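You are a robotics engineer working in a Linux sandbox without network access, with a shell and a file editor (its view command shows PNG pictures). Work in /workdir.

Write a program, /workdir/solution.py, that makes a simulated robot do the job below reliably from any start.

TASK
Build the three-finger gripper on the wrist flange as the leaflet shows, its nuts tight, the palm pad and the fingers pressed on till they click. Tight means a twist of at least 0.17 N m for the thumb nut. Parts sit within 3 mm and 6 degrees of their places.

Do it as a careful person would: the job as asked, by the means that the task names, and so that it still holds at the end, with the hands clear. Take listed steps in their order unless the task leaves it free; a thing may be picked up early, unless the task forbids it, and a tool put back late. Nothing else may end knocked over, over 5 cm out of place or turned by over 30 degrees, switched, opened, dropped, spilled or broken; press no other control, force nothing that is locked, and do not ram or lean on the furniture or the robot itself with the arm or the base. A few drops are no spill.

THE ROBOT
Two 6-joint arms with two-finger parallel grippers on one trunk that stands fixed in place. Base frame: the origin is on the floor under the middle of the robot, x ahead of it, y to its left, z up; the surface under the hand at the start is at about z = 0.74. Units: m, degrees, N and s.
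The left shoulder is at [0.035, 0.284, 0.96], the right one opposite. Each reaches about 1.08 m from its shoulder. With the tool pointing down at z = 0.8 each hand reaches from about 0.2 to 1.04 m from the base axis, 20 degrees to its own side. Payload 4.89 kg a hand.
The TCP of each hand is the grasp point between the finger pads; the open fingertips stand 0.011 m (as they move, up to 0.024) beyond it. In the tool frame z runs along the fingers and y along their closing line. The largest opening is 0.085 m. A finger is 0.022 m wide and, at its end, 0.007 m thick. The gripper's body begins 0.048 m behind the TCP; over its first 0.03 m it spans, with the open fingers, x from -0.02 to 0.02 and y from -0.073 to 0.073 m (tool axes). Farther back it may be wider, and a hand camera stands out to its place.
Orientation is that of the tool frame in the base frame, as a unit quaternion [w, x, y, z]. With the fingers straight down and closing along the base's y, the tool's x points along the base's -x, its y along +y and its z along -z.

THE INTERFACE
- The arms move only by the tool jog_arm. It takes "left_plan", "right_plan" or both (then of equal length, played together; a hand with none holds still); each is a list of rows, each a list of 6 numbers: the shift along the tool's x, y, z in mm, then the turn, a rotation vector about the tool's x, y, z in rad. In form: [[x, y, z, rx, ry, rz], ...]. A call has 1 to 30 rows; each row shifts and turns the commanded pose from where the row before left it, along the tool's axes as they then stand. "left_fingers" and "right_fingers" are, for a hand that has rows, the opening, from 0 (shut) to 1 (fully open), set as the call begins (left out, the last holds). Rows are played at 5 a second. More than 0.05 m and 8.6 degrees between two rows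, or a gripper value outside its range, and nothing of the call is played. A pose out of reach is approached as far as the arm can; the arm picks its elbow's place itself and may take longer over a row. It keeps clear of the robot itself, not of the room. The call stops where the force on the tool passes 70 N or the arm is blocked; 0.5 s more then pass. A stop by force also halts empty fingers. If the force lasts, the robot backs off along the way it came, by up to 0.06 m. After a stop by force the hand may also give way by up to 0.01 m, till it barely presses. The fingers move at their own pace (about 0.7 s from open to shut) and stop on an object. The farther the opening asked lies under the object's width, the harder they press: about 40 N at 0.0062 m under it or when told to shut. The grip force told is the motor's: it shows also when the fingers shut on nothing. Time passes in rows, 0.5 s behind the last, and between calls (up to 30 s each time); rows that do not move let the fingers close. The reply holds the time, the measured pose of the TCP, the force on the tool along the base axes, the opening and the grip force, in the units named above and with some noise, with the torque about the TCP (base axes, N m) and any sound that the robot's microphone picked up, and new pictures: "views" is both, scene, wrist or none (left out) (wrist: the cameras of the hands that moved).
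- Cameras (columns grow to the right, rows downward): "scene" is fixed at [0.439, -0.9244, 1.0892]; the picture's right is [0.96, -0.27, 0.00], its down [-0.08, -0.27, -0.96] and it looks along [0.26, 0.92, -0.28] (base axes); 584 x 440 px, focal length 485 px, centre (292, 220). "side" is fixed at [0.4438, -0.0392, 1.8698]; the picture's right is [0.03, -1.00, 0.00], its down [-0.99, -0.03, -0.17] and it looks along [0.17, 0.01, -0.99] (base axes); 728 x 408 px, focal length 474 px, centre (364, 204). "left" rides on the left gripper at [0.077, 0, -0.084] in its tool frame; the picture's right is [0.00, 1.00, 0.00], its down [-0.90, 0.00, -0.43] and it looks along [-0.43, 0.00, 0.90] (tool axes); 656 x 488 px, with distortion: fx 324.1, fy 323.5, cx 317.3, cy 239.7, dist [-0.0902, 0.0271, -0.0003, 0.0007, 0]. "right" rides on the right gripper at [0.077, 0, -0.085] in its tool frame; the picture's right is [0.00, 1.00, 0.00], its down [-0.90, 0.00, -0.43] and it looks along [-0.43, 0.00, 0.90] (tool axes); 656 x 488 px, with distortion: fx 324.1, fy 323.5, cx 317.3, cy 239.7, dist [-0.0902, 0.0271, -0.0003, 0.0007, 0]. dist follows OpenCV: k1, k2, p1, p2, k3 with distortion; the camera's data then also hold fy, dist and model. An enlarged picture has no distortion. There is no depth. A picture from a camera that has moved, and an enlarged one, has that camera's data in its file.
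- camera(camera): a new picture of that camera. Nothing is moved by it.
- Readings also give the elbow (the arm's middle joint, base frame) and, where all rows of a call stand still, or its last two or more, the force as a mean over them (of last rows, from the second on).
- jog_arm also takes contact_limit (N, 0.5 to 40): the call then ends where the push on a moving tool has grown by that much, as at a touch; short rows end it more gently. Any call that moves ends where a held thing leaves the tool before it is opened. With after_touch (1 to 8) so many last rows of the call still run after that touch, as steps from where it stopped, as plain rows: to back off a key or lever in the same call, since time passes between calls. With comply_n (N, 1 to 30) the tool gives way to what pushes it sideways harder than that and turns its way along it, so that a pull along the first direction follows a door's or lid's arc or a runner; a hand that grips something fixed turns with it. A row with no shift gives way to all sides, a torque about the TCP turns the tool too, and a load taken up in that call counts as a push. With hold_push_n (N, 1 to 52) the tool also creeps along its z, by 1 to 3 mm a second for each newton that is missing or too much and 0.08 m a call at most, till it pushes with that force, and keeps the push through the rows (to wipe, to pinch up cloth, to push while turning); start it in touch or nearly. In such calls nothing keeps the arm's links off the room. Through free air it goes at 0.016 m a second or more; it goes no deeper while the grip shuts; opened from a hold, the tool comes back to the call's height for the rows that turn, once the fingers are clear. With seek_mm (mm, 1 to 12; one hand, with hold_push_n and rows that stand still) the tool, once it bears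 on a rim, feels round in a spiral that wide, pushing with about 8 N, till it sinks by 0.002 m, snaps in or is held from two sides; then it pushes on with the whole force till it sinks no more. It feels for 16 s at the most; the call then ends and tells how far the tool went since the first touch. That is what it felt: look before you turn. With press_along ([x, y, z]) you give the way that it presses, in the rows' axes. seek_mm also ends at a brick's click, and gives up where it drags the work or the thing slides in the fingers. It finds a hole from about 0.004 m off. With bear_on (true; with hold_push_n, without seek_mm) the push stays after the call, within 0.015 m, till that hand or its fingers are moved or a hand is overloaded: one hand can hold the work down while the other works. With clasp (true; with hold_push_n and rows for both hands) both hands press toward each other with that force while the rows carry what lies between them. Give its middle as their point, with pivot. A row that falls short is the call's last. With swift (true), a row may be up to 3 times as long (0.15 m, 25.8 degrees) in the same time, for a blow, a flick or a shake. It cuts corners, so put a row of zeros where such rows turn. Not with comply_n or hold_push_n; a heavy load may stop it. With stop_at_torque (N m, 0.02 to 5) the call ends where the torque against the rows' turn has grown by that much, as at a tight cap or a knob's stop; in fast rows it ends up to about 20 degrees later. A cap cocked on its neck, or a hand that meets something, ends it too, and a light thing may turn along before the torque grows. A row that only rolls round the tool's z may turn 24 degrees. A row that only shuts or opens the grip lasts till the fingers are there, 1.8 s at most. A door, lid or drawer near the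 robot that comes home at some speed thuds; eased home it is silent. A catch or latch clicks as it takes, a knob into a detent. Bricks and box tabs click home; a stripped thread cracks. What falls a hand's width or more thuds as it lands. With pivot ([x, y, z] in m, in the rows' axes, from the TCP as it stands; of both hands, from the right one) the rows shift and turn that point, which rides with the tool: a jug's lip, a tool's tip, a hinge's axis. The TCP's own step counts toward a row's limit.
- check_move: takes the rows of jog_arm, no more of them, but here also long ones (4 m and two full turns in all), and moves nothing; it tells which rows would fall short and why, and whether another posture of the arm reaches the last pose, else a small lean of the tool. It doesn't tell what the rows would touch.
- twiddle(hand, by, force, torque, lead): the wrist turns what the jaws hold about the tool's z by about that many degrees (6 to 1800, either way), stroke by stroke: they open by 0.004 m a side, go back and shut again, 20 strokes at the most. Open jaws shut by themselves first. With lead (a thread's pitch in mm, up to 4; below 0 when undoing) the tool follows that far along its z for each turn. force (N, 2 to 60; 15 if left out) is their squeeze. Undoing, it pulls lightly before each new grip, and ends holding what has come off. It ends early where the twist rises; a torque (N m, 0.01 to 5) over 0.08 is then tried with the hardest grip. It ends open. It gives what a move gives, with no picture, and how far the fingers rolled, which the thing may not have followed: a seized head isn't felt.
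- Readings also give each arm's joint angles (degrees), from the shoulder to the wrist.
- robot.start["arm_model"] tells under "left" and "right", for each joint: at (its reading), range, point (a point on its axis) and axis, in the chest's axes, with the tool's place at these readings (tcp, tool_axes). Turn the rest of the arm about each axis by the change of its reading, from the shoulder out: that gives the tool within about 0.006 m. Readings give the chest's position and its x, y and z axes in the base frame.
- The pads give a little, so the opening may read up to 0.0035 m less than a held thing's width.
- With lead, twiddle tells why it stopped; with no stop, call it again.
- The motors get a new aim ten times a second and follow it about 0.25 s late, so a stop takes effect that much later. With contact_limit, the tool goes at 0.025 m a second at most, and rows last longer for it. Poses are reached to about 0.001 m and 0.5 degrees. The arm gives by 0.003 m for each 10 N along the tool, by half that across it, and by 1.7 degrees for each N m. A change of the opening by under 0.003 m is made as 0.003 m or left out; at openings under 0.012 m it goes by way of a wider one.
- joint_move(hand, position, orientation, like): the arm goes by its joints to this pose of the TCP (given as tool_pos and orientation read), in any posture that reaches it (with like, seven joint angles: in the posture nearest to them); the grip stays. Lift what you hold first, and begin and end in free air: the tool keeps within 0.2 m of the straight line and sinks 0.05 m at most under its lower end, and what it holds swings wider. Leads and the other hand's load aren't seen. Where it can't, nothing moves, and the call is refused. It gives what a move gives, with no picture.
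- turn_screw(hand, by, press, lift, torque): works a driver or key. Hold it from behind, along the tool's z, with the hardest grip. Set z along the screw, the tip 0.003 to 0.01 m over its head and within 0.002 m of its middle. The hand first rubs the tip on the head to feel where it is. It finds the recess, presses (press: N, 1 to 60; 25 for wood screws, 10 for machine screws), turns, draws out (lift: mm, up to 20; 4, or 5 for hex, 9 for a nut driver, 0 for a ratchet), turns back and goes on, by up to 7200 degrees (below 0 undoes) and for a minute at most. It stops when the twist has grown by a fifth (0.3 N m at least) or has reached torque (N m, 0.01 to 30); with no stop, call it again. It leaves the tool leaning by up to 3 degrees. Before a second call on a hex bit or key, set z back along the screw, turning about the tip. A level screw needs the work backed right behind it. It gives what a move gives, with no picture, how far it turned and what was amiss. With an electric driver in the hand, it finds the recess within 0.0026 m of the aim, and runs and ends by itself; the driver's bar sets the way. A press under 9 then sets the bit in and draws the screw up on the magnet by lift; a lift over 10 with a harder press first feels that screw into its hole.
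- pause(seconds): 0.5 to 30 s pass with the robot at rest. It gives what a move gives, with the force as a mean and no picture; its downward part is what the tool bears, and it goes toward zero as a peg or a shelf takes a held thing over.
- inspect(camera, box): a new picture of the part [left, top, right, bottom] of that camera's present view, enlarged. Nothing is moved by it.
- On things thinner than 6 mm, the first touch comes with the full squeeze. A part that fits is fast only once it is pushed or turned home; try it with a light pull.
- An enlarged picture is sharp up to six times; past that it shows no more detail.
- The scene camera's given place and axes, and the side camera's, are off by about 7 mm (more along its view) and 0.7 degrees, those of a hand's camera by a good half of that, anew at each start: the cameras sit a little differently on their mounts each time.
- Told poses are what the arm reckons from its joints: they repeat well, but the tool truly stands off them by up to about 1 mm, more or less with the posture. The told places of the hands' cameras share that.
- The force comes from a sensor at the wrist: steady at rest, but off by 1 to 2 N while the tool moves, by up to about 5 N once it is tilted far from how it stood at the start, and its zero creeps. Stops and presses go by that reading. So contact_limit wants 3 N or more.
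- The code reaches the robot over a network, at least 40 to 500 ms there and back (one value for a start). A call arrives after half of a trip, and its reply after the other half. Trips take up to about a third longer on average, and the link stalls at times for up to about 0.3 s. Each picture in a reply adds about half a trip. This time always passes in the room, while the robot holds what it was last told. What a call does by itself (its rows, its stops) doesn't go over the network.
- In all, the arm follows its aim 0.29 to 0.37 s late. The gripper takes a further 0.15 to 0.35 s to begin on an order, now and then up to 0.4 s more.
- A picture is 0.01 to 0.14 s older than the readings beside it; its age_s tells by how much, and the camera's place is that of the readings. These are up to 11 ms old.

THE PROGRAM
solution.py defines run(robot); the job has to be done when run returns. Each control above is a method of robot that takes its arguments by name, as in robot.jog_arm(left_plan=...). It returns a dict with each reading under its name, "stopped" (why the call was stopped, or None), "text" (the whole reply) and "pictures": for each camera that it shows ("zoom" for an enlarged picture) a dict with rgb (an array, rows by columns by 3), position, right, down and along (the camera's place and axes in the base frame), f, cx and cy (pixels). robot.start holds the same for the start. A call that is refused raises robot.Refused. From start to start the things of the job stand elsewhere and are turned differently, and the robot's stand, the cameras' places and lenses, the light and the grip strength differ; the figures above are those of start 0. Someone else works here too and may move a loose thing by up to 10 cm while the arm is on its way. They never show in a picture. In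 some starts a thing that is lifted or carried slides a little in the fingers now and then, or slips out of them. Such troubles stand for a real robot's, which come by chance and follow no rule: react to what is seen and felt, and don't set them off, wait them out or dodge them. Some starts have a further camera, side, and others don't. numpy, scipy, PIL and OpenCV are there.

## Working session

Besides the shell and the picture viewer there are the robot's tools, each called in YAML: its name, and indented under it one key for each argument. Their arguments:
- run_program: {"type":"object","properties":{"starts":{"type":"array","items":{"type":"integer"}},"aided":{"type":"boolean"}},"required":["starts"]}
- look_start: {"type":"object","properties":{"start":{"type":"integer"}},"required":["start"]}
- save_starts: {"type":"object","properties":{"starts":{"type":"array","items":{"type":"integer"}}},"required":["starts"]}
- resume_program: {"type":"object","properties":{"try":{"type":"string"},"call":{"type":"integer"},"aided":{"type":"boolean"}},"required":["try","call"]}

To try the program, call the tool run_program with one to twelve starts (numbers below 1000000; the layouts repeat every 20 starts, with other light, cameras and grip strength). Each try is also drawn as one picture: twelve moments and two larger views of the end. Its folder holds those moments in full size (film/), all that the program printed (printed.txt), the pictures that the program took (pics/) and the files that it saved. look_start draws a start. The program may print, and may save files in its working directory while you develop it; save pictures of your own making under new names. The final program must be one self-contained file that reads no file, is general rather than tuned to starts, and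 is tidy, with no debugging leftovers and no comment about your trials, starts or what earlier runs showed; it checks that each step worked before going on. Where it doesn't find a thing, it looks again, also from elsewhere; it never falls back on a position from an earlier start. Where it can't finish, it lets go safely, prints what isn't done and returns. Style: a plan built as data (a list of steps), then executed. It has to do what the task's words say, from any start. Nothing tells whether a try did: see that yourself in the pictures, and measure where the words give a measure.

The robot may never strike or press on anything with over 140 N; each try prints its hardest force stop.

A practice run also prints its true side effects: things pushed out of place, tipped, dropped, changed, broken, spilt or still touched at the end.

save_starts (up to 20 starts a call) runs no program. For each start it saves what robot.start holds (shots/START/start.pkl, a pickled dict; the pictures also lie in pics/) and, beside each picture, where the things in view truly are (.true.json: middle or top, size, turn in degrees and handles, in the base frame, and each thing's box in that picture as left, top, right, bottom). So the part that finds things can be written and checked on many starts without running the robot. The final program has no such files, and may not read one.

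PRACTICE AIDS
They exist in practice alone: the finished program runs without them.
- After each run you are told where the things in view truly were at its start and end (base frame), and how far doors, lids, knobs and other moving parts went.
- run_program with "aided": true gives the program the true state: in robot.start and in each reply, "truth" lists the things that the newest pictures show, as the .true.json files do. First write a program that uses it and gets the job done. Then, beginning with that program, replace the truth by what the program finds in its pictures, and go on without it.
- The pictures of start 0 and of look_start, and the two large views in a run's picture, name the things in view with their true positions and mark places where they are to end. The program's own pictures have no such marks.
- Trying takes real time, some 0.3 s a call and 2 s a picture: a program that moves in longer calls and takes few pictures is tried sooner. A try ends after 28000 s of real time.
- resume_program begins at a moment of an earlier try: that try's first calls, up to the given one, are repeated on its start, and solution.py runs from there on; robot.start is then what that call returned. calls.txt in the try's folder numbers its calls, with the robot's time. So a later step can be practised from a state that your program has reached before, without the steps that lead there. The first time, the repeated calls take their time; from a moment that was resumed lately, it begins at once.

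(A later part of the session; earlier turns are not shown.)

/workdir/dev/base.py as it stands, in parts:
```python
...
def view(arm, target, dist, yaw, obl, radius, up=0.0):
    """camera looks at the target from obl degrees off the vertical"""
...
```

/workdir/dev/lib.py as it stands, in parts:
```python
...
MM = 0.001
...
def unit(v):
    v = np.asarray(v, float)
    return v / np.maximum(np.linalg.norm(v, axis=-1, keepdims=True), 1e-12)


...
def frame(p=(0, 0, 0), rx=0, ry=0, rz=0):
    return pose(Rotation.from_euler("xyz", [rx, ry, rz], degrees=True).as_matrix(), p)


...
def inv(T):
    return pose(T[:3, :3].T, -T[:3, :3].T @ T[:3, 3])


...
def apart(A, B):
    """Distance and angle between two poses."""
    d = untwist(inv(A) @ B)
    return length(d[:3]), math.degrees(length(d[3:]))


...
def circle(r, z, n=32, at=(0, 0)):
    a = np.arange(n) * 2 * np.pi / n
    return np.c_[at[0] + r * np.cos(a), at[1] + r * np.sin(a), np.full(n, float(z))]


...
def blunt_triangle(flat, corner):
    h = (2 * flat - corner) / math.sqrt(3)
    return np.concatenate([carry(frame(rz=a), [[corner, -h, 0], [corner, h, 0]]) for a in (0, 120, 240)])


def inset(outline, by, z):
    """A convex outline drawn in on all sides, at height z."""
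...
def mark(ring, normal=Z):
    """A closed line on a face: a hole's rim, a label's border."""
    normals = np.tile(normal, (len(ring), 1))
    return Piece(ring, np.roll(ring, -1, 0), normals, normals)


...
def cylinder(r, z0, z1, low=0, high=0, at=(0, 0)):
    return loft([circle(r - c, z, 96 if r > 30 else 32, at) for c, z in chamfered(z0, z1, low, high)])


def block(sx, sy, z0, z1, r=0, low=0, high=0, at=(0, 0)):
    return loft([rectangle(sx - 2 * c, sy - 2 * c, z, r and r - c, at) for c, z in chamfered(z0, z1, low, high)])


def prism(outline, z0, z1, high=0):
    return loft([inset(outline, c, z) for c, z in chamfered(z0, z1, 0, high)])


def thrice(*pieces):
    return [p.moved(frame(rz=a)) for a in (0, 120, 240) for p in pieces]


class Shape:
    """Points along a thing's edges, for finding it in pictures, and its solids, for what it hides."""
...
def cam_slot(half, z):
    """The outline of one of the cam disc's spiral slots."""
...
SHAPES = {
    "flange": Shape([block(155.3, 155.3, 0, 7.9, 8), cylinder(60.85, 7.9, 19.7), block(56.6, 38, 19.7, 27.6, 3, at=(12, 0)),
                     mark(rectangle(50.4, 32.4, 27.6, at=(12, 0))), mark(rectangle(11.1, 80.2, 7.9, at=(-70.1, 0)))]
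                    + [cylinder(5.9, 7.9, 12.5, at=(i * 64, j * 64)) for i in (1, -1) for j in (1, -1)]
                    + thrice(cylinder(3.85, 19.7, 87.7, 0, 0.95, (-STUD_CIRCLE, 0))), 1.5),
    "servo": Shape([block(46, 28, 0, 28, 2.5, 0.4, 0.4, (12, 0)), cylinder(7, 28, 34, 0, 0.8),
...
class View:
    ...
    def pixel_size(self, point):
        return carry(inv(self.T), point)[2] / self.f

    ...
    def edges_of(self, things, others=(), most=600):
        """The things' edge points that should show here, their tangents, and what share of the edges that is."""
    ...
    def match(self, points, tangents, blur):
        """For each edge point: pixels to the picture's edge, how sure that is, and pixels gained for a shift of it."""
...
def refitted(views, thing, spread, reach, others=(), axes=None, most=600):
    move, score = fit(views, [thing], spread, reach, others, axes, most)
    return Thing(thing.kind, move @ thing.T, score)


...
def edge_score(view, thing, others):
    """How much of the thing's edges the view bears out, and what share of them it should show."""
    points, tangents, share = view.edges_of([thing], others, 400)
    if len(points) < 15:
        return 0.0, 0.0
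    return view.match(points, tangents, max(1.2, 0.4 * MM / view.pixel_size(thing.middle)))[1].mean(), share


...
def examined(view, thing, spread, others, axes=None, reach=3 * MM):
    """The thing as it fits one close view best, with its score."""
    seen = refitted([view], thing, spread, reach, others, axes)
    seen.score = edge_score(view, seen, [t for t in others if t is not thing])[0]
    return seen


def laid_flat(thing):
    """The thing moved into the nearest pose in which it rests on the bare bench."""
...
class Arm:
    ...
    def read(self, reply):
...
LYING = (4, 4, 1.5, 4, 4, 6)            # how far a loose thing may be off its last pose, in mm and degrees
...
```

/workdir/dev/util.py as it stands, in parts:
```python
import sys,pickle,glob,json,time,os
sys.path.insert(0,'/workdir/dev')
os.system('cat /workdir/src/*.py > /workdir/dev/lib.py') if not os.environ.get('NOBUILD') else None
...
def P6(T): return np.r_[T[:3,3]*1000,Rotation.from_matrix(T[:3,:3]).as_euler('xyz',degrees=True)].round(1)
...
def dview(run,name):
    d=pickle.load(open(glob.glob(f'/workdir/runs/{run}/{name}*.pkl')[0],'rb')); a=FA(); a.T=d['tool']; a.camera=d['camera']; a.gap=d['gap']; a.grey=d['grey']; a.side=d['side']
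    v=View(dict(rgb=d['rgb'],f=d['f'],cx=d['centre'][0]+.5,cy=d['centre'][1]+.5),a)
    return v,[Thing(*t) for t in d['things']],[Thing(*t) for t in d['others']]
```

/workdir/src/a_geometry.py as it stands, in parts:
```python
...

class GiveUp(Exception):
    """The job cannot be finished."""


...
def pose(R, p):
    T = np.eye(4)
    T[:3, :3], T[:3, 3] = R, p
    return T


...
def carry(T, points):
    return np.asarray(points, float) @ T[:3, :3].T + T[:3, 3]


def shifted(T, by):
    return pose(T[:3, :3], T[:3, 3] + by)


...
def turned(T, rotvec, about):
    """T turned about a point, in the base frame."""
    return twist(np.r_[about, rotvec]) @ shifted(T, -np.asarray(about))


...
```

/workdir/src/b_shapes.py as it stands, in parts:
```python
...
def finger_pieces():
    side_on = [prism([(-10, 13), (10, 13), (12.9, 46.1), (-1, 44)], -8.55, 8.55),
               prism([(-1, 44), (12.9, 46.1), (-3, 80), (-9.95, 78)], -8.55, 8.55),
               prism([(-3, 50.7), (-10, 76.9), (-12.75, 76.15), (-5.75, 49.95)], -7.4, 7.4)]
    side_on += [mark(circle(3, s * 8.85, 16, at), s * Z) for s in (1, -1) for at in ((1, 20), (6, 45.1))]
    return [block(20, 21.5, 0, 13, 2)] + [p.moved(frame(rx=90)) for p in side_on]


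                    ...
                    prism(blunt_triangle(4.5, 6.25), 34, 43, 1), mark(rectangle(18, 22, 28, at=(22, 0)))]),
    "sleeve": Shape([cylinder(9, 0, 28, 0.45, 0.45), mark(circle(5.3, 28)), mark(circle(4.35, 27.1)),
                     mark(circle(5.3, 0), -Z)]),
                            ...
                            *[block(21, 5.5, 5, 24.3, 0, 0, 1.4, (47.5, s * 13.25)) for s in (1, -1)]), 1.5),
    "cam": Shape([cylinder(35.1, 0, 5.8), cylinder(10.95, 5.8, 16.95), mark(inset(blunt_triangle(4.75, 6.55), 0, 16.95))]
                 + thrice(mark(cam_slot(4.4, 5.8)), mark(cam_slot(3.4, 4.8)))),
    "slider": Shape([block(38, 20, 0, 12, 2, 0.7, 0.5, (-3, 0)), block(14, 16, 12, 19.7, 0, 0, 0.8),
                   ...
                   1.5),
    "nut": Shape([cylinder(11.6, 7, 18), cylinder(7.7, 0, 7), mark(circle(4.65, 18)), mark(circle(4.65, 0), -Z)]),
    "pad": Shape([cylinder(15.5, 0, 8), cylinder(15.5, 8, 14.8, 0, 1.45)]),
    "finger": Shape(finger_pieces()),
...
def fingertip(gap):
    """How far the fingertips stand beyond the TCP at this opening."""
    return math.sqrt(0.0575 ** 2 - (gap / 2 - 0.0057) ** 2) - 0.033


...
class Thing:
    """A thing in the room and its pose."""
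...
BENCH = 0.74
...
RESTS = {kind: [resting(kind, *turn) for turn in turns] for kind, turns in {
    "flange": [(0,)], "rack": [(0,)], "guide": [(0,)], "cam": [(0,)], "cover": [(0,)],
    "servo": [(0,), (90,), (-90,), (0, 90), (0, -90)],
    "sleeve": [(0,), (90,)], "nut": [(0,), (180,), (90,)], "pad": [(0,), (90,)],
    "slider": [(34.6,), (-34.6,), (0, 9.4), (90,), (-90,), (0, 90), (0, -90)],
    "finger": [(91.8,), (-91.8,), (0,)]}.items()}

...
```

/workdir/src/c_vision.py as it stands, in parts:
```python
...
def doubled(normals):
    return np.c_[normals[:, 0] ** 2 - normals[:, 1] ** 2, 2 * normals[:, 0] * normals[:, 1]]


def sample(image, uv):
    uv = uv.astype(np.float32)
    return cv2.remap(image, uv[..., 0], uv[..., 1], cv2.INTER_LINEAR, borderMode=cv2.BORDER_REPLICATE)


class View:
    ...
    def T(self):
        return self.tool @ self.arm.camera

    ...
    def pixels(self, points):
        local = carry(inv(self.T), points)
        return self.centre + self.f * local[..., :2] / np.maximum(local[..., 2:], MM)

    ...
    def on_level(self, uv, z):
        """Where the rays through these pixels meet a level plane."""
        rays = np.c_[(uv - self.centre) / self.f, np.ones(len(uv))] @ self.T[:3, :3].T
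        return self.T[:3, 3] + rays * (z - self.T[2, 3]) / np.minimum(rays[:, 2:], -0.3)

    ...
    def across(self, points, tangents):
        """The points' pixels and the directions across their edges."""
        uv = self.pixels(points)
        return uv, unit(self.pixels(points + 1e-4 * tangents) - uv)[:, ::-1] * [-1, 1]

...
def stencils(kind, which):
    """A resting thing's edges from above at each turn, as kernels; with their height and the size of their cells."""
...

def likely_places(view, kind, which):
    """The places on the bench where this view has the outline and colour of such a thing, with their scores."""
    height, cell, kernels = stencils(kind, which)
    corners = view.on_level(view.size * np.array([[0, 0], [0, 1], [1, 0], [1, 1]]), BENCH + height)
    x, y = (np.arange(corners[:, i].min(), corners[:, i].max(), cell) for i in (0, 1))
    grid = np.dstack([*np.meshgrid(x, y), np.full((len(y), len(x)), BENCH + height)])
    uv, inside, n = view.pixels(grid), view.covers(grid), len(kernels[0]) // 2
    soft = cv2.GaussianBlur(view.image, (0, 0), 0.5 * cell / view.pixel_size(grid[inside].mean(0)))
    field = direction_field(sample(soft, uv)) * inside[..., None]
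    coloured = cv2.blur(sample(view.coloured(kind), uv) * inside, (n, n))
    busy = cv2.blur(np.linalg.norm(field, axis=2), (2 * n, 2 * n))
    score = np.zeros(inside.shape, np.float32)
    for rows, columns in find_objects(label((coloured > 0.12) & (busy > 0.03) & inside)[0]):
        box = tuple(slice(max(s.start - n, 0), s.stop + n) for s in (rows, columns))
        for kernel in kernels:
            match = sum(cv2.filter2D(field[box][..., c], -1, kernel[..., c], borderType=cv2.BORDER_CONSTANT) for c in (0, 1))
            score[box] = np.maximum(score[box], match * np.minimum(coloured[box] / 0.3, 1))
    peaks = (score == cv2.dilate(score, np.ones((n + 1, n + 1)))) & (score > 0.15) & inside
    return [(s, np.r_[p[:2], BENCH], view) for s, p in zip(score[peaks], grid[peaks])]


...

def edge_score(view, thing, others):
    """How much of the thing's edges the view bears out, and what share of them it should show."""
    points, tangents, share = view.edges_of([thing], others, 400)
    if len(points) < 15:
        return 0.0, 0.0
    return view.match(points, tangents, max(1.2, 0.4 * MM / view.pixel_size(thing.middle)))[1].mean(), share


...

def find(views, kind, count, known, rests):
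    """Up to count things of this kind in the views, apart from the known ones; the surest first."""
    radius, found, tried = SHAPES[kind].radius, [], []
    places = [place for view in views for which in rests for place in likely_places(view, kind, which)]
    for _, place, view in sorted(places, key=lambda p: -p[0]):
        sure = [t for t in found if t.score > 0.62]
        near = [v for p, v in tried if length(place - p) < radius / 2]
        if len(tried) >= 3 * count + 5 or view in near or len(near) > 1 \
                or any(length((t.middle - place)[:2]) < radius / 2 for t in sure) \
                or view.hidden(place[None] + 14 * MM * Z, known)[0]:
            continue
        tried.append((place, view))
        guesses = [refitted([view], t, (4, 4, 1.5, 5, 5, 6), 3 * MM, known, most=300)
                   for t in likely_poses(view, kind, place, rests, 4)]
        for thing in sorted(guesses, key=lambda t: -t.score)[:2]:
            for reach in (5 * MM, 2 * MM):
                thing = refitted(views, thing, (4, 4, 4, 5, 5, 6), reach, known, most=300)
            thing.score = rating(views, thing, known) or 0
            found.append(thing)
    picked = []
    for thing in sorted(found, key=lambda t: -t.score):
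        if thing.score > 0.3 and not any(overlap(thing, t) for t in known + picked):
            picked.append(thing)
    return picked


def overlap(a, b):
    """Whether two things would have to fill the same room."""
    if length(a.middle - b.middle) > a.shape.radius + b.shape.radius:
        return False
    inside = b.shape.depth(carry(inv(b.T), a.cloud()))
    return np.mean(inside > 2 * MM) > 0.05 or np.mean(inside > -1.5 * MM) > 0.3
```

View /tmp/a.png

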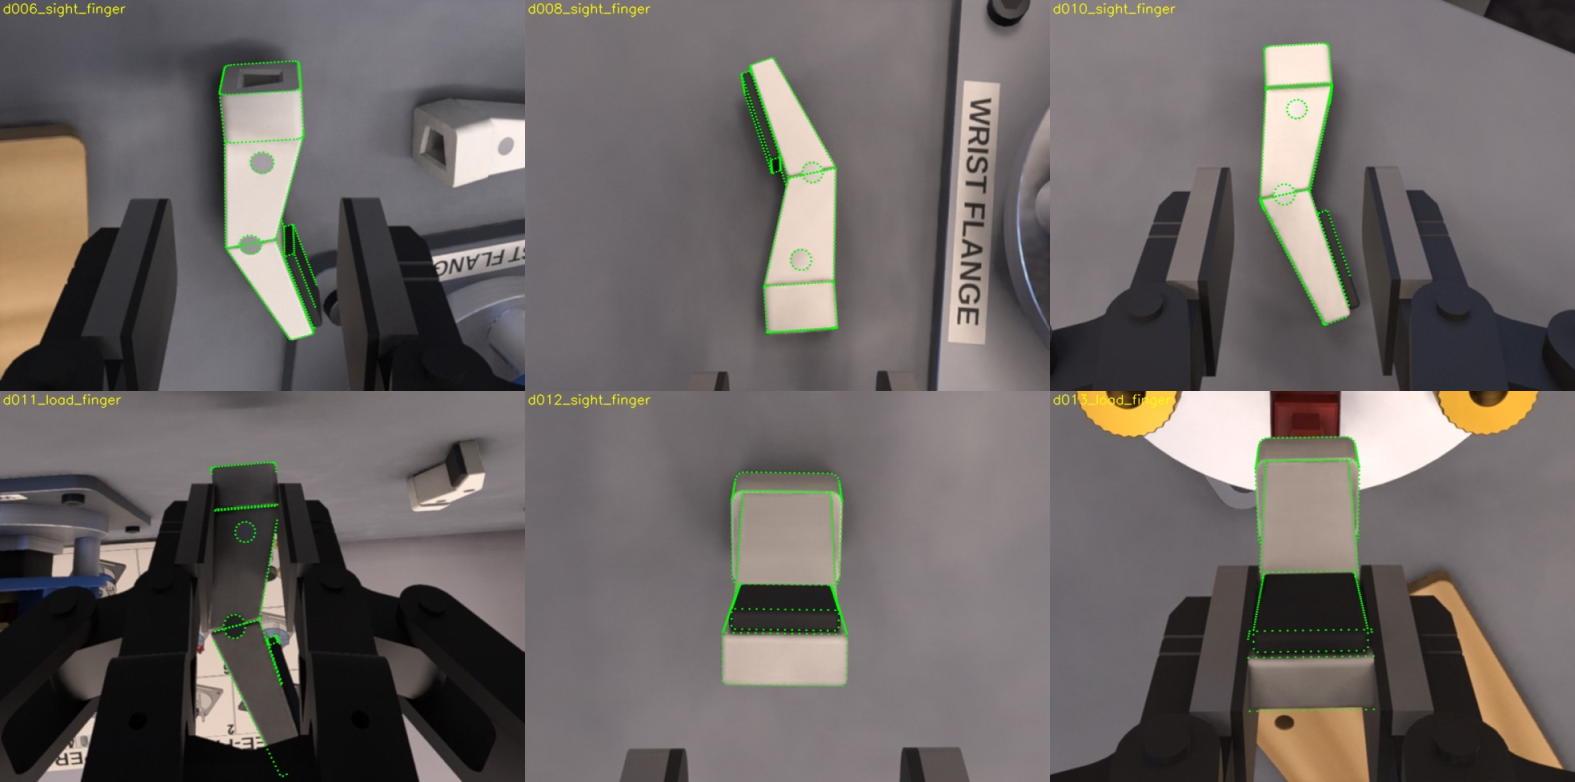

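```bash
cd /workdir && cat > solution.py <<'E'
import math, numpy as np
STILL=[0]*6
def run(robot):
    side="right"
    def say(tag, r):
        nut=[(t["centre"],t["yaw"]) for t in r.get("truth",[]) if "nut" in t["name"] and abs(t["centre"][1]-0.032)<0.01]
        ex=" | ".join(l for l in r["text"].split("\n") if l.startswith(("stopped","heard","fingers","strokes")))[:120]
        print(tag, r[side+"_tool_pos"][2], r[side+"_joint angles"][-1], r[side+"_finger_gap"], r[side+"_ft_force"][2], r[side+"_ft_torque"][2], nut, ex)
    def J(rows, **k): return robot.jog_arm(right_plan=rows, views="wrist", **k)
    def roll(d): return [0,0,0,0,0,math.radians(d)]
    say("0", J([STILL]))
    for dz in (0, 3, -6):
        if dz: J([[0,0,dz,0,0,0]])
        say("shut", J([STILL]*3, right_fingers=0))
        j0=None; tot=0
        for q,step in ((0.17,2),(0.22,2),(0.3,2),(0.3,8),(0.45,8)):
            r=J([roll(step)]*(30//step if step==2 else 4), stop_at_torque=q); say(f"roll {q} {step}", r)
        r=J([STILL]*3, right_fingers=0.42)
        back=(r[side+"_joint angles"][-1]-148.9)
        J([roll(back/10)]*10+[STILL])
    r=robot.twiddle(hand=side, by=120, force=40, torque=0.3); say("tw", r); say("end", J([STILL]))
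E
```

```text
(no output)
```

resume_program:
  try: "014_start20"
  call: 370
  aided: true

```text
start 20: the program ran to its end; ended at 1406 s after 29 calls; force stops 0; side effects: none; picture: runs/017_start20/film.png
truly, at the start (base frame, m): servo motor middle [0.76, 0.278, 0.761], turned -52.0 degrees; spacer sleeve middle [0.648, 0.22, 0.754], turned 179.0 degrees; spacer sleeve middle [0.572, 0.144, 0.754], turned -96.0 degrees; spacer sleeve middle [0.666, 0.262, 0.754], turned 47.0 degrees; guide plate middle [0.773, 0.147, 0.752], turned -172.0 degrees; cam disc middle [0.717, 0.366, 0.749], turned 161.0 degrees; finger slider middle [0.565, -0.4, 0.756], turned 123.0 degrees; finger slider middle [0.965, -0.328, 0.756], turned 94.0 degrees; finger slider middle [0.955, -0.219, 0.756], turned -96.0 degrees; cover plate middle [0.819, -0.183, 0.751], turned -13.0 degrees; thumb nut middle [0.846, -0.044, 0.749], turned -114.0 degrees; thumb nut middle [0.751, -0.381, 0.749], turned 15.0 degrees; thumb nut middle [0.553, -0.161, 0.749], turned -168.0 degrees; palm pad middle [0.84, -0.314, 0.748], turned -80.0 degrees; gripper finger middle [0.6, -0.01, 0.75], turned 98.0 degrees; gripper finger middle [0.619, -0.104, 0.753], turned -82.0 degrees
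truly, at the end (base frame, m): spacer sleeve middle [0.678, -0.01, 0.774], turned -180.0 degrees; spacer sleeve middle [0.75, -0.051, 0.774], turned -169.0 degrees; spacer sleeve middle [0.75, 0.032, 0.774], turned -31.0 degrees; guide plate middle [0.725, -0.009, 0.801], turned 150.0 degrees; cam disc middle [0.725, -0.01, 0.803], turned 150.0 degrees; finger slider middle [0.762, -0.01, 0.814], turned -90.0 degrees; finger slider middle [0.707, 0.023, 0.814], turned 30.0 degrees; cover plate middle [0.725, -0.009, 0.824], turned 29.0 degrees; thumb nut middle [0.749, -0.051, 0.828], turned -129.0 degrees; thumb nut middle [0.749, 0.032, 0.828], turned -12.0 degrees; thumb nut middle [0.677, -0.01, 0.828], turned 172.0 degrees; palm pad middle [0.84, -0.314, 0.748], turned -80.0 degrees; gripper finger middle [0.6, -0.01, 0.75], turned 98.0 degrees; gripper finger middle [0.619, -0.104, 0.753], turned -82.0 degrees; gripper finger middle [0.53, -0.279, 0.75], turned -102.0 degrees; gripper leaflet middle [1.033, 0.02, 0.873], turned -91.0 degrees
0 0.8523 148.9 0.0356 0.0 -0.01 [([0.749, 0.032, 0.828], -11.0)] 
shut 0.8524 148.9 0.024 0.8 0.05 [([0.749, 0.032, 0.828], -11.0)] 
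roll 0.17 2 0.8524 151.8 0.0235 -0.1 -0.14 [([0.749, 0.032, 0.828], -11.0)] stopped in row 3 (right hand): the torque grew by the amount asked; the commanded pose is now the measured one
roll 0.22 2 0.8523 154.8 0.0235 -0.5 -0.09 [([0.749, 0.032, 0.828], -11.0)] stopped in row 3 (right hand): the torque grew by the amount asked; the commanded pose is now the measured one
roll 0.3 2 0.8523 175.1 0.024 0.6 0.11 [([0.749, 0.032, 0.828], -12.0)] 
roll 0.3 8 0.8523 175.2 0.024 0.7 0.03 [([0.749, 0.032, 0.828], -12.0)] 
roll 0.45 8 0.8522 175.4 0.024 0.5 0.12 [([0.749, 0.032, 0.828], -12.0)] 
shut 0.8518 175.5 0.024 5.3 -0.08 [([0.749, 0.032, 0.828], -12.0)] 
roll 0.17 2 0.8508 175.8 0.0235 2.4 -0.07 [([0.749, 0.032, 0.828], -12.0)] 
roll 0.22 2 0.8509 175.9 0.0248 0.7 -0.02 [([0.749, 0.032, 0.828], -12.0)] stopped in row 1 (right hand): the held thing left the tool; the commanded pose is now the measured one
roll 0.3 2 0.8506 175.3 0.0251 1.0 0.01 [([0.749, 0.032, 0.828], -12.0)] 
roll 0.3 8 0.8506 175.7 0.0251 0.8 0.01 [([0.749, 0.032, 0.828], -12.0)] 
roll 0.45 8 0.8506 175.5 0.0251 1.1 0.02 [([0.749, 0.032, 0.828], -12.0)] 
shut 0.8616 175.5 0.0 10.5 0.0 [([0.749, 0.032, 0.828], -12.0)] 
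roll 0.17 2 0.8596 175.2 0.0 7.1 0.06 [([0.749, 0.032, 0.828], -12.0)] 
roll 0.22 2 0.8564 175.1 0.0 0.5 0.02 [([0.749, 0.032, 0.828], -12.0)] 
roll 0.3 2 0.8567 175.2 0.0 2.3 0.04 [([0.749, 0.032, 0.828], -12.0)] 
roll 0.3 8 0.8567 175.4 0.0 1.4 0.04 [([0.749, 0.032, 0.828], -12.0)] 
roll 0.45 8 0.8568 175.3 0.0 1.5 0.04 [([0.749, 0.032, 0.828], -12.0)] 
tw 0.8556 175.4 0.0 0.6 0.08 [([0.749, 0.032, 0.828], -12.0)] fingers rolled: 0.0 | strokes: 0 | stopped: the jaws are shut, and hold nothing
end 0.8556 175.4 0.0 0.8 0.07 [([0.749, 0.032, 0.828], -12.0)]
```

```bash
cd /workdir && cat > solution.py <<'E'
import math, numpy as np
STILL=[0]*6
def run(robot):
    side="right"
    def nut(r): return [t["yaw"] for t in r.get("truth",[]) if "nut" in t["name"] and abs(t["centre"][1]-0.032)<0.01]
    def J(rows, **k): return robot.jog_arm(right_plan=rows, **k)
    def roll(d): return [0,0,0,0,0,math.radians(d)]
    def home(r):
        r=J([STILL]*2, right_fingers=0.42)
        return J([roll((30-r[side+"_joint angles"][-1])/6)]*6+[STILL])
    r=home(robot.start)
    for dz,step in ((0,3),(0,15),(3,3),(3,3),(0,15)):
        if dz: J([[0,0,dz,0,0,0]])
        out=[]
        for q in (0.18,0.22,0.26,0.3,0.36,0.42):
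            a=J([STILL]*3, right_fingers=0)
            r=J([roll(step)]*(30//step), stop_at_torque=q)
            out.append((q,a[side+"_ft_torque"][2],round(r[side+"_joint angles"][-1]-a[side+"_joint angles"][-1]),r[side+"_ft_torque"][2],"heard" in r["text"]))
            stopped=r["stopped"]; home(r)
            if not stopped: break
        r=J([STILL],views="wrist")
        print(r[side+"_tool_pos"], step, out, nut(r))
E
```

```text
(no output)
```

resume_program:
  try: "014_start20"
  call: 370
  aided: true

```text
start 20: the program ran to its end; ended at 1466 s after 65 calls; force stops 0; side effects: none; picture: runs/018_start20/film.png
truly, at the start (base frame, m): servo motor middle [0.76, 0.278, 0.761], turned -52.0 degrees; spacer sleeve middle [0.648, 0.22, 0.754], turned 179.0 degrees; spacer sleeve middle [0.572, 0.144, 0.754], turned -96.0 degrees; spacer sleeve middle [0.666, 0.262, 0.754], turned 47.0 degrees; guide plate middle [0.773, 0.147, 0.752], turned -172.0 degrees; cam disc middle [0.717, 0.366, 0.749], turned 161.0 degrees; finger slider middle [0.565, -0.4, 0.756], turned 123.0 degrees; finger slider middle [0.965, -0.328, 0.756], turned 94.0 degrees; finger slider middle [0.955, -0.219, 0.756], turned -96.0 degrees; cover plate middle [0.819, -0.183, 0.751], turned -13.0 degrees; thumb nut middle [0.846, -0.044, 0.749], turned -114.0 degrees; thumb nut middle [0.751, -0.381, 0.749], turned 15.0 degrees; thumb nut middle [0.553, -0.161, 0.749], turned -168.0 degrees; palm pad middle [0.84, -0.314, 0.748], turned -80.0 degrees; gripper finger middle [0.6, -0.01, 0.75], turned 98.0 degrees; gripper finger middle [0.619, -0.104, 0.753], turned -82.0 degrees
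truly, at the end (base frame, m): spacer sleeve middle [0.678, -0.01, 0.774], turned -180.0 degrees; spacer sleeve middle [0.75, 0.032, 0.774], turned -31.0 degrees; guide plate middle [0.725, -0.009, 0.801], turned 150.0 degrees; cam disc middle [0.725, -0.01, 0.803], turned 150.0 degrees; finger slider middle [0.763, -0.009, 0.814], turned -91.0 degrees; finger slider middle [0.707, 0.023, 0.814], turned 30.0 degrees; finger slider middle [0.706, -0.042, 0.814], turned 149.0 degrees; cover plate middle [0.725, -0.009, 0.824], turned 29.0 degrees; thumb nut middle [0.749, -0.051, 0.828], turned -129.0 degrees; thumb nut middle [0.749, 0.032, 0.828], turned -12.0 degrees; thumb nut middle [0.677, -0.01, 0.828], turned 172.0 degrees; palm pad middle [0.84, -0.314, 0.748], turned -80.0 degrees; gripper finger middle [0.6, -0.01, 0.75], turned 98.0 degrees; gripper finger middle [0.619, -0.104, 0.753], turned -82.0 degrees; gripper finger middle [0.53, -0.279, 0.75], turned -102.0 degrees; gripper leaflet middle [1.033, 0.02, 0.873], turned -91.0 degrees
[0.7496, 0.0311, 0.8525] 3 [(0.18, -0.04, 1, -0.16, False), (0.22, 0.0, 30, 0.11, False)] [-12.0]
[0.7497, 0.0309, 0.8528] 15 [(0.18, -0.03, 9, -0.17, False), (0.22, -0.06, 14, -0.13, False), (0.26, -0.02, 30, 0.11, False)] [-12.0]
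[0.7491, 0.0314, 0.8498] 3 [(0.18, 0.0, 1, -0.11, False), (0.22, -0.02, 17, -0.08, False), (0.26, -0.04, 30, 0.11, False)] [-12.0]
[0.7488, 0.0316, 0.846] 3 [(0.18, 0.0, 2, -0.16, False), (0.22, -0.03, 6, -0.2, False), (0.26, -0.02, 30, 0.07, False)] [-12.0]
[0.7485, 0.0318, 0.8459] 15 [(0.18, -0.03, 6, -0.19, False), (0.22, -0.03, 16, -0.11, False), (0.26, -0.02, 30, 0.13, False)] [-12.0]
```

```bash
cd /workdir
cat > dev/tune.py <<'E'
import sys; sys.path.insert(0,'/workdir/dev')
from util import *
def finger(p):
    bx,by,bh,br,w,k1x,k1z,k2x,k2z,t2x,t2z,t1x,t1z,r0x,r0z,r1x,r1z,rt,rw=p
    n=unit([-(r1z-r0z),r1x-r0x])*rt
    side=[prism([(-bx,bh),(bx,bh),(k2x,k2z),(k1x,k1z)],-w,w),prism([(k1x,k1z),(k2x,k2z),(t2x,t2z),(t1x,t1z)],-w,w),
          prism([(r0x,r0z),(r1x,r1z),(r1x+n[0],r1z+n[1]),(r0x+n[0],r0z+n[1])],-rw,rw)]
    return Shape([block(2*bx,2*by,0,bh,br)]+[q.moved(frame(rx=90)) for q in side])
M={'finger':(finger,[10,11,13,2,9,-1,44,12.9,46.1,-3,80,-9.95,78,-3,50.7,-10,76.9,2.85,7.6]),
 'nut':(lambda p:Shape([cylinder(p[0],p[1],p[2]),cylinder(p[3],0,p[1]),mark(circle(p[4],p[2])),mark(circle(p[4],0),-Z)]),[11.6,7,18,7.7,4.65]),
 'sleeve':(lambda p:Shape([cylinder(p[0],0,p[1],p[2],p[2]),mark(circle(p[3],p[1])),mark(circle(p[4],p[1]-p[5])),mark(circle(p[3],0),-Z)]),[9,28,.45,5.3,4.35,.9]),
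 'cam':(lambda p:Shape([cylinder(p[0],0,p[1]),cylinder(p[2],p[1],p[3]),mark(inset(blunt_triangle(p[4],p[5]),0,p[3]))]+thrice(mark(cam_slot(p[6],p[1])),mark(cam_slot(p[7],p[1]-1)))),[35.1,5.8,10.95,16.95,4.75,6.55,4.4,3.4])}
kind=sys.argv[1]; mk,p=M[kind]; p=np.array(p,float)
V=[]
for f in sorted(glob.glob(f'/workdir/runs/01[345]_*/d*_sight_{kind}.pkl')):
    v,(t,),o=dview(f.split('/')[-2],os.path.basename(f)[:-4]); fl=laid_flat(t)
    if apart(fl.T,t.T)[1]<3 and apart(fl.T,t.T)[0]<.005 and edge_score(v,t,o)[0]>.7 and v.pixel_size(t.middle)<.00025: V.append([v,fl,t])
V=V[:10]; print(len(V),'views')
def ev(p,keep=False):
    SHAPES[kind]=mk(p); s=[]
    for x in V:
        v,t,_=x; t2=refitted([v],t,(4,4,.02,.03,.03,6),(1.5 if keep else .4)*MM,most=400)
        pts,tan,_=v.edges_of([t2],[],900); s.append(v.match(pts,tan,max(1.3,.22*MM/v.pixel_size(t.middle)))[1].mean())
        if keep: x[1]=t2
    return np.mean(s)
best=ev(p,True); print(best)
for st in (.3,.15,.1):
    for i in range(len(p)):
        for d in (st,-st):
            moved=False
            while True:
                q=p.copy(); q[i]+=d; e=ev(q)
                if e>best+3e-4: best,p,moved=e,q,True
                else: break
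            if moved: break
    best=ev(p,True); print(round(best,3),p.tolist().__repr__()[:0],np.round(p,2))
for v,t,_ in V: print(P6(inv(t.T)@examined(v,t,LYING,[]).T),end=' ')
E
python3 -c "import sys; sys.path.insert(0,'dev'); import util"; export NOBUILD=1; (timeout 550 python3 dev/tune.py finger > /tmp/t1 2>&1 &) ; for k in nut sleeve cam; do timeout 170 python3 dev/tune.py $k; echo; done; sleep 60; cat /tmp/t1
```

```text
7 views
0.7350098234334312
0.737  [11.6   6.7  18.    7.7   4.65]
0.737  [11.6   6.7  17.85  7.7   4.65]
0.74  [11.6   6.6  17.85  7.7   4.65]
[-0.2 -0.   0.4 -0.6  0.2  0.4] [-0.   0.1 -0.7 -0.3  1.3 -1.1] [ 0.1  0.1 -0.4  0.9  0.7  0.2] [-0.4  0.1  0.5  0.1  0.8 -0.3] [ 0.  -0.1 -0.5  0.3  0.7 -0.6] [ 0.1  0.1 -0.4  1.1  0.3 -0.3] [-0.1  0.1 -0.3  0.1  1.   0.4] 
10 views
0.7798268092936682
0.78  [ 9.   28.    0.45  5.3   4.35  0.6 ]
0.786  [ 9.   28.15  0.45  5.3   4.35  0.6 ]
0.793  [ 9.   28.15  0.35  5.3   4.45  0.7 ]
[-0.5  0.   0.2  0.   0.9  0.7] [ 0.   0.   0.1  0.1 -0.2 -0.7] [ 0.2  0.  -0.5  0.1 -0.  -0.2] [-0.  -0.  -0.  -0.   0.1 -0. ] [ 0.1 -0.  -1.5  0.1  0.2  0.2] [ 0.3  0.2 -0.4  0.2 -0.2  0.7] [ 0.3 -0.1 -0.5 -0.  -0.1 -0.6] [ 0.3  0.1 -0.4  0.1 -0.3 -0.2] [ 0.1  0.1 -1.4  0.   0.3  0.3] [ 0.  -0.1 -0.8  0.1  0.2  2.6] 
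2 views
0.7937941200383166
0.812  [35.1   6.1  10.95 17.25  4.75  6.55  4.4   3.4 ]
0.822  [35.1   6.1  10.95 17.25  4.75  6.55  4.25  3.4 ]
0.826  [35.1   6.2  10.95 17.25  4.75  6.45  4.25  3.4 ]
[ 0.1  0.   0.3  0.1 -0.2  0. ] [ 0. -0. -0.  0.  0.  0.] 
10 views
0.7376378653625546
0.771  [  9.7   11.    13.6    2.     8.7   -1.    44.6   12.9   46.1   -3.    79.7   -9.95  78.    -3.    50.7  -10.    76.9    2.85   7.6 ]
0.795  [ 9.85 11.   13.6   2.    8.85 -1.   44.6  12.9  46.1  -2.85 79.55 -9.95 77.85 -3.   50.7  -9.85 76.9   3.    7.6 ]
0.806  [ 9.85 11.   13.5   2.    8.85 -1.   44.6  13.   45.9  -2.85 79.55 -9.95 77.75 -2.9  50.8  -9.85 76.7   3.    7.7 ]
[-0.1  0.5  0.   0.5  0.1 -0.3] [-0.1  2.3  0.4  1.6  0.   0.9] [ 0.1 -0.7 -0.  -1.3 -0.1 -0.5] [ 0.2 -0.  -0.8 -0.   0.1  0. ] [-0.  -0.  -0.1 -0.1  0.   0.4] [-0.1  0.   0.1  0.   0.1 -0.1] [-0.1 -0.   0.2 -0.   0.2 -0. ] [ 0.   0.3 -0.2 -0.7  0.  -0.4] [ 0.1  0.  -0.4  0.   0.1 -0.1] [ 0. -0.  0. -0. -0.  0.] 
```

```bash
cd /workdir && python3 - <<'E'
def sub(path, pairs):
    s=open(path).read()
    for a,b in pairs:
        assert s.count(a)==1,(path,a,s.count(a))
        s=s.replace(a,b)
    open(path,'w').write(s)
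sub('src/a_geometry.py',[('''class GiveUp(Exception):''','''class Dropped(Trouble):
    """The held thing has left the jaws."""


class GiveUp(Exception):''')])
sub('src/b_shapes.py',[
('''    side_on = [prism([(-10, 13), (10, 13), (12.9, 46.1), (-1, 44)], -8.55, 8.55),
               prism([(-1, 44), (12.9, 46.1), (-3, 80), (-9.95, 78)], -8.55, 8.55),
               prism([(-3, 50.7), (-10, 76.9), (-12.75, 76.15), (-5.75, 49.95)], -7.4, 7.4)]
    side_on += [mark(circle(3, s * 8.85, 16, at), s * Z) for s in (1, -1) for at in ((1, 20), (6, 45.1))]
    return [block(20, 21.5, 0, 13, 2)] + [p.moved(frame(rx=90)) for p in side_on]''',
'''    side_on = [prism([(-9.85, 13.5), (9.85, 13.5), (13, 45.9), (-1, 44.6)], -8.85, 8.85),
               prism([(-1, 44.6), (13, 45.9), (-2.85, 79.55), (-9.95, 77.75)], -8.85, 8.85),
               prism([(-2.9, 50.8), (-9.85, 76.7), (-12.75, 75.9), (-5.8, 50)], -7.7, 7.7)]
    return [block(19.7, 22, 0, 13.5, 2)] + [p.moved(frame(rx=90)) for p in side_on]'''),
('''cylinder(9, 0, 28, 0.45, 0.45), mark(circle(5.3, 28)), mark(circle(4.35, 27.1)),''','''cylinder(9, 0, 28.1, 0.4, 0.4), mark(circle(5.3, 28.1)), mark(circle(4.4, 27.35)),'''),
('''[cylinder(35.1, 0, 5.8), cylinder(10.95, 5.8, 16.95), mark(inset(blunt_triangle(4.75, 6.55), 0, 16.95))]
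                 + thrice(mark(cam_slot(4.4, 5.8)), mark(cam_slot(3.4, 4.8)))''','''[cylinder(35.1, 0, 6.1), cylinder(10.95, 6.1, 17.2), mark(inset(blunt_triangle(4.75, 6.5), 0, 17.2))]
                 + thrice(mark(cam_slot(4.3, 6.1)), mark(cam_slot(3.4, 5.1)))'''),
('''cylinder(11.6, 7, 18), cylinder(7.7, 0, 7), mark(circle(4.65, 18))''','''cylinder(11.6, 6.7, 17.9), cylinder(7.7, 0, 6.7), mark(circle(4.65, 17.9))'''),
('''cylinder(15.5, 8, 14.8, 0, 1.45)]''','''cylinder(15.5, 8, 14.8, 0, 1.45), mark(circle(10.8, 0), -Z)]'''),
('''"pad": [(0,), (90,)],''','''"pad": [(0,), (180,), (90,)],'''),
('''"finger": [(91.8,), (-91.8,), (0,)]}''','''"finger": [(91.8,), (-91.8,), (0,), (0, 86.1), (0, -87.8)]}'''),
])
sub('src/c_vision.py',[
('''def likely_places(view, kind, which):
    """The places on the bench where this view has the outline and colour of such a thing, with their scores."""
    height, cell, kernels = stencils(kind, which)
    corners = view.on_level(view.size * np.array([[0, 0], [0, 1], [1, 0], [1, 1]]), BENCH + height)''',
'''def likely_places(view, kind, which, floor):
    """The places on a level where this view has the outline and colour of such a thing, with their scores."""
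    height, cell, kernels = stencils(kind, which)
    corners = view.on_level(view.size * np.array([[0, 0], [0, 1], [1, 0], [1, 1]]), floor + height)'''),
('np.full((len(y), len(x)), BENCH + height)','np.full((len(y), len(x)), floor + height)'),
('np.r_[p[:2], BENCH], view)','np.r_[p[:2], floor], view)'),
('''def edge_score(view''','''def likely_slips(view, held, pinch, count):
    """The ways of having slid and swung between the jaws that best explain the view."""
    R, found = view.tool[:3, :3], []
    field = cv2.GaussianBlur(view.field, (0, 0), 0.6 * MM / view.pixel_size(held.middle))
    shifts = np.reshape(np.meshgrid(np.arange(-9, 9.1), 0, np.arange(-5, 12.1)), (3, -1)).T @ R.T * MM
    for turn in range(-45, 46, 3):
        thing = Thing(held.kind, turned(held.T, math.radians(turn) * R[:, 1], pinch))
        points, tangents, _ = view.edges_of([thing], (), 300)
        if len(points) > 30:
            uv = view.pixels(points + shifts[:, None])
            scores = sample(field, uv).reshape(len(shifts), -1) @ doubled(view.across(points, tangents)[1]).ravel()
            found.append(Thing(held.kind, shifted(thing.T, shifts[scores.argmax()]), scores.max() / len(points)))
    return sorted(found, key=lambda t: -t.score)[:count]


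def edge_score(view'''),
('''def find(views, kind, count, known, rests):
    """Up to count things of this kind in the views, apart from the known ones; the surest first."""
    radius, found, tried = SHAPES[kind].radius, [], []
    places = [place for view in views for which in rests for place in likely_places(view, kind, which)]
''','''def find(views, kind, count, known, rests, floor=BENCH):
    """Things of this kind in the views, apart from the known ones, where count are expected; the surest first."""
    radius, found, tried = SHAPES[kind].radius, [], []
    places = [place for view in views for which in rests for place in likely_places(view, kind, which, floor)]
'''),
('np.mean(inside > -1.5 * MM) > 0.3','np.mean(inside > -1.5 * MM) > 0.5'),
])
E
python3 - <<'E'
import sys; sys.path.insert(0,'/workdir/dev')
from util import *
for r in RESTS['finger'][3:]:
    c=carry(r,SHAPES['finger'].corners); print(np.unique(np.round(c[c[:,2]<.0004]*1e3),axis=0))
HELD=(0.8,0.4,0.8,1,1,1.5)
def measure(view,held,others):
    pinch=carry(view.tool,(fingertip(view.arm.gap)-5*MM)*Z)
    kept=examined(view,held,HELD,others,view.tool,1.5*MM)
    slid=max((examined(view,t,(1,.4,1,1,2,1.5),others,view.tool,1.2*MM) for t in likely_slips(view,held,pinch,4)),key=lambda t:t.score)
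    return kept,slid
rng=np.random.default_rng(0)
for f in sorted(glob.glob('/workdir/runs/01[45]_*/d*_load_*.pkl')):
    v,(t,),o=dview(f.split('/')[-2],os.path.basename(f)[:-4])
    ax=pose(v.tool[:3,:3],t.middle); rel=lambda s:P6(inv(ax)@s.T@inv(t.T)@ax)[[0,2,4]]
    t0=time.time(); k,s=measure(v,t,o); dt=time.time()-t0
    pinch=carry(v.tool,(fingertip(v.arm.gap)-5*MM)*Z)
    p=Thing(t.kind,shifted(turned(t.T,math.radians(rng.uniform(-20,20))*v.tool[:3,1],pinch),rng.uniform(0,7)*MM*Z))
    k2,s2=measure(v,p,o)
    print(f[19:-4],f'{k.score:.2f}',rel(k),f'{s.score:.2f}',rel(s),f'| {k2.score:.2f} {s2.score:.2f}',rel(s2),f'{dt:.1f}')
E
```

```text
[[-39. -10.   0.]
 [-39.  -9.   0.]
 [-39.   9.   0.]
 [-39.  10.   0.]
 [  7.  -9.   0.]
 [  7.   9.   0.]]
[[-37.  -8.   0.]
 [-37.   8.   0.]
 [ 39. -10.   0.]
 [ 39.  -9.   0.]
 [ 39.   9.   0.]
 [ 39.  10.   0.]]
tart20/d005_load_servo 0.93 [-0.  0.  0.] 0.93 [-0.  0.  0.] | 0.56 0.93 [-0.   0.1  0. ] 0.3
tart20/d015_load_sleeve 0.90 [-0.3  0.5  0. ] 0.90 [-0.4  0.6  0. ] | 0.47 0.90 [-0.3  0.5  0. ] 0.3
tart20/d020_load_sleeve 0.78 [-0.2  0.4  0. ] 0.78 [-0.2  0.4  0. ] | 0.26 0.78 [-0.3  0.5  0.1] 0.2
tart20/d025_load_sleeve 0.94 [-0.2  0.4 -0. ] 0.94 [-0.2  0.4 -0. ] | 0.40 0.94 [-0.2  0.3 -0.1] 0.3
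tart20/d030_load_guide 0.71 [ 0. -0.  0.] 0.71 [ 0. -0.  0.] | 0.40 0.71 [ 0.2 -0.2  0.1] 0.2
tart20/d035_load_cam 0.88 [-0.   0.3 -0. ] 0.88 [-0.   0.3 -0. ] | 0.54 0.88 [-0.   0.3 -0. ] 0.3
tart20/d040_load_slider 0.94 [-0.  0.  0.] 0.94 [-0.  0.  0.] | 0.66 0.94 [ 0.1 -0.   0.1] 0.3
tart20/d042_load_slider 0.93 [-0.  0.  0.] 0.93 [-0.  0.  0.] | 0.61 0.93 [-0.  0.  0.] 0.3
tart20/d047_load_slider 0.93 [-0.  0.  0.] 0.93 [-0.  0.  0.] | 0.41 0.93 [ 0.  -0.  -0.1] 0.2
tart20/d049_load_slider 0.90 [-0.  0.  0.] 0.90 [-0.  0.  0.] | 0.69 0.90 [ 0.  -0.1  0. ] 0.3
tart20/d054_load_slider 0.89 [-0.  0.  0.] 0.89 [-0.  0.  0.] | 0.56 0.89 [-0.  0.  0.] 0.3
tart20/d059_load_cover 0.90 [-0. -0. -0.] 0.90 [-0. -0. -0.] | 0.88 0.90 [-0.  0.  0.] 0.3
tart20/d064_load_nut 0.93 [-0.2  0.2  0.1] 0.94 [-0.2  0.2  0.1] | 0.88 0.93 [-0.2  0.1  0.1] 0.2
tart20/d069_load_nut 0.93 [-0.3  0.2  0.2] 0.93 [-0.2  0.2  0.3] | 0.28 0.93 [-0.3  0.3  0.1] 0.2
tart20/d075_load_nut 0.94 [-0.2  0.2  0. ] 0.94 [-0.2  0.2  0. ] | 0.67 0.94 [-0.3  0.3  0.1] 0.2
tart20/d080_load_pad 0.64 [0.1 0.  0. ] 0.75 [  3.3  -3.6 -17. ] | 0.84 0.74 [  3.2  -3.4 -16.1] 0.3
tart39/d006_load_servo 0.91 [-0.  0. -0.] 0.91 [-0.  0. -0.] | 0.53 0.91 [-0.  0. -0.] 0.2
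tart39/d011_load_sleeve 0.76 [-0.4  0.2 -1. ] 0.85 [-2.5  2.  -3.3] | 0.75 0.85 [-2.5  1.9 -3.3] 0.2
tart39/d016_load_sleeve 0.78 [-0.3  0.4  0. ] 0.78 [-0.3  0.5  0. ] | 0.23 0.78 [-0.4  0.6  0.1] 0.2
tart39/d021_load_sleeve 0.93 [-0.2  0.4 -0. ] 0.93 [-0.2  0.4 -0. ] | 0.35 0.93 [-0.2  0.4  0. ] 0.2
tart39/d028_load_guide 0.79 [ 0. -0.  0.] 0.79 [ 0. -0.  0.] | 0.77 0.79 [-0.1  0.1 -0. ] 0.2
tart39/d033_load_cam 0.88 [-0.   0.3  0. ] 0.88 [-0.   0.3 -0.1] | 0.85 0.88 [0.  0.2 0.1] 0.3
tart39/d039_load_slider 0.87 [ 0.  -0.  -0.1] 0.87 [ 0. -0. -0.] | 0.44 0.88 [ 0.1 -0.1 -0.1] 0.3
tart39/d044_load_slider 0.91 [-0.  0.  0.] 0.91 [ 0. -0. -0.] | 0.52 0.91 [-0.1  0.2  0.2] 0.3
tart39/d050_load_slider 0.92 [-0.  0.  0.] 0.92 [-0.  0.  0.] | 0.65 0.92 [ 0.1 -0.1 -0.1] 0.3
tart39/d055_load_cover 0.86 [ 0. -0. -0.] 0.86 [ 0. -0.  0.] | 0.35 0.86 [ 0. -0.  0.] 0.3
tart39/d060_load_nut 0.93 [-0.2  0.1  0.6] 0.93 [-0.1  0.1  0.7] | 0.47 0.93 [-0.1  0.   0.7] 0.2
tart39/d065_load_nut 0.94 [-0.3  0.3  1.2] 0.95 [-0.3  0.3  1.5] | 0.68 0.95 [-0.3  0.3  1.7] 0.2
tart20/d002_load_pad 0.84 [-0.   0.1 -0.1] 0.72 [  4.2  -4.5 -27. ] | 0.48 0.73 [  2.6  -1.3 -25.1] 0.3
tart20/d007_load_finger 0.78 [-0.6  0.9 -0.5] 0.78 [-0.9  1.2 -0.7] | 0.28 0.77 [-1.6  1.8 -1.1] 0.2
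tart20/d009_load_finger 0.87 [ 0.2 -0.1 -0.3] 0.87 [ 0.3 -0.4 -1.1] | 0.84 0.87 [ 0.1  0.  -0.4] 0.2
tart20/d011_load_finger 0.80 [-0.2  0.4 -0.5] 0.80 [-0.2  0.4 -0.9] | 0.51 0.80 [ 0.1 -0.  -1.7] 0.2
tart20/d013_load_finger 0.83 [-1.3  2.2  0.9] 0.83 [-1.4  2.4  1. ] | 0.56 0.84 [-1.7  2.9  1.2] 0.2
tart20/d018_load_finger 0.85 [-0.5  0.9 -0.4] 0.85 [-0.8  1.4 -0.5] | 0.19 0.85 [-0.6  1.2 -0.4] 0.2
tart20/d021_load_finger 0.78 [-0.8  1.3  1. ] 0.82 [-2.2  2.9  2.2] | 0.62 0.82 [-2.2  3.   2.2] 0.2
tart20/d026_load_finger 0.81 [-0.3  0.6 -0.5] 0.82 [-0.3  0.6 -0.9] | 0.33 0.82 [ 0.1 -0.1 -2.3] 0.2
tart20/d029_load_finger 0.79 [-1.   2.4  0.4] 0.83 [-1.8  4.   0.7] | 0.52 0.84 [-2.1  4.4  0.9] 0.2
```

```bash
cd /workdir && python3 - <<'E'
s=open('src/c_vision.py').read()
s=s.replace('def likely_slips(view, held, pinch, count):\n    """The ways of having slid and swung between the jaws that best explain the view."""','def likely_slips(view, held, pinch):\n    """For each swing between the jaws, the held thing slid to where it best explains the view."""')
s=s.replace('for turn in range(-45, 46, 3):','for turn in (0, -4, 4, -8, 8, -13, 13, -18, 18, -24, 24, -31, 31, -39, 39):')
s=s.replace('''shifted(thing.T, shifts[scores.argmax()]), scores.max() / len(points)))
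    return sorted(found, key=lambda t: -t.score)[:count]''','''shifted(thing.T, shifts[scores.argmax()])))
    return found''')
open('src/c_vision.py','w').write(s)
E
python3 - <<'E'
import sys; sys.path.insert(0,'/workdir/dev')
from util import *
HELD=(0.8,0.4,0.8,1,1,1.5)
def measure(view,held,others):
    pinch=carry(view.tool,(fingertip(view.arm.gap)-5*MM)*Z)
    kept=examined(view,held,HELD,others,view.tool,1.5*MM)
    slid=max((examined(view,t,(1,.4,1,1,2,1.5),others,view.tool,1.2*MM) for t in likely_slips(view,held,pinch)),key=lambda t:t.score)
    return kept,slid
rng=np.random.default_rng(1)
for f in sorted(glob.glob('/workdir/runs/01[45]_*/d*_load_*.pkl')):
    v,(t,),o=dview(f.split('/')[-2],os.path.basename(f)[:-4])
    t0=time.time(); k,s=measure(v,t,o); dt=time.time()-t0
    if s.score>k.score+.03: t=s
    ax=pose(v.tool[:3,:3],t.middle); rel=lambda s:P6(inv(ax)@s.T@inv(t.T)@ax)[[0,2,4]]
    pinch=carry(v.tool,(fingertip(v.arm.gap)-5*MM)*Z); out=''
    for i in range(4 if t.kind=='pad' else 1):
      p=Thing(t.kind,shifted(turned(t.T,math.radians(rng.uniform(-20,20))*v.tool[:3,1],pinch),rng.uniform(0,7)*MM*Z))
      k2,s2=measure(v,p,o)
      if abs(rel(s2)).max()>1: out+=f'| {k2.score:.2f} {s2.score:.2f} {rel(s2)}'
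    if out or s.score>k.score+.015: print(f[19:-4],f'{k.score:.2f} {s.score:.2f}',rel(s),out,f'{dt:.1f}')
E
```

```text
tart20/d080_load_pad 0.64 0.85 [ 0. -0.  0.]  0.5
tart39/d011_load_sleeve 0.76 0.85 [-0. -0.  0.]  0.4
tart39/d060_load_nut 0.93 0.93 [-0.1  0.1  0.7] | 0.48 0.93 [-0.1  0.1  1.1] 0.3
tart39/d065_load_nut 0.94 0.95 [-0.3  0.3  1.5] | 0.71 0.95 [-0.3  0.3  1.8] 0.3
tart20/d007_load_finger 0.78 0.78 [-0.9  1.2 -0.7] | 0.28 0.78 [-0.9  1.2 -0.7] 0.4
tart20/d009_load_finger 0.87 0.87 [ 0.3 -0.4 -1.2] | 0.48 0.87 [ 0.3 -0.5 -1.1] 0.4
tart20/d011_load_finger 0.80 0.80 [-0.2  0.4 -0.9] | 0.76 0.80 [-0.2  0.4 -1.2] 0.3
tart20/d013_load_finger 0.83 0.83 [-1.4  2.4  1. ] | 0.53 0.82 [-2.4  4.1  1.5] 0.4
tart20/d018_load_finger 0.85 0.85 [-0.7  1.1 -0.5] | 0.28 0.85 [-0.7  1.2 -0.4] 0.4
tart20/d021_load_finger 0.78 0.82 [ 0. -0.  0.] | 0.60 0.81 [-1.1  1.4  1. ] 0.4
tart20/d026_load_finger 0.81 0.82 [-0.3  0.6 -0.9] | 0.68 0.82 [-0.2  0.4 -1.9] 0.3
tart20/d029_load_finger 0.79 0.83 [ 0. -0.  0.]  0.4
```

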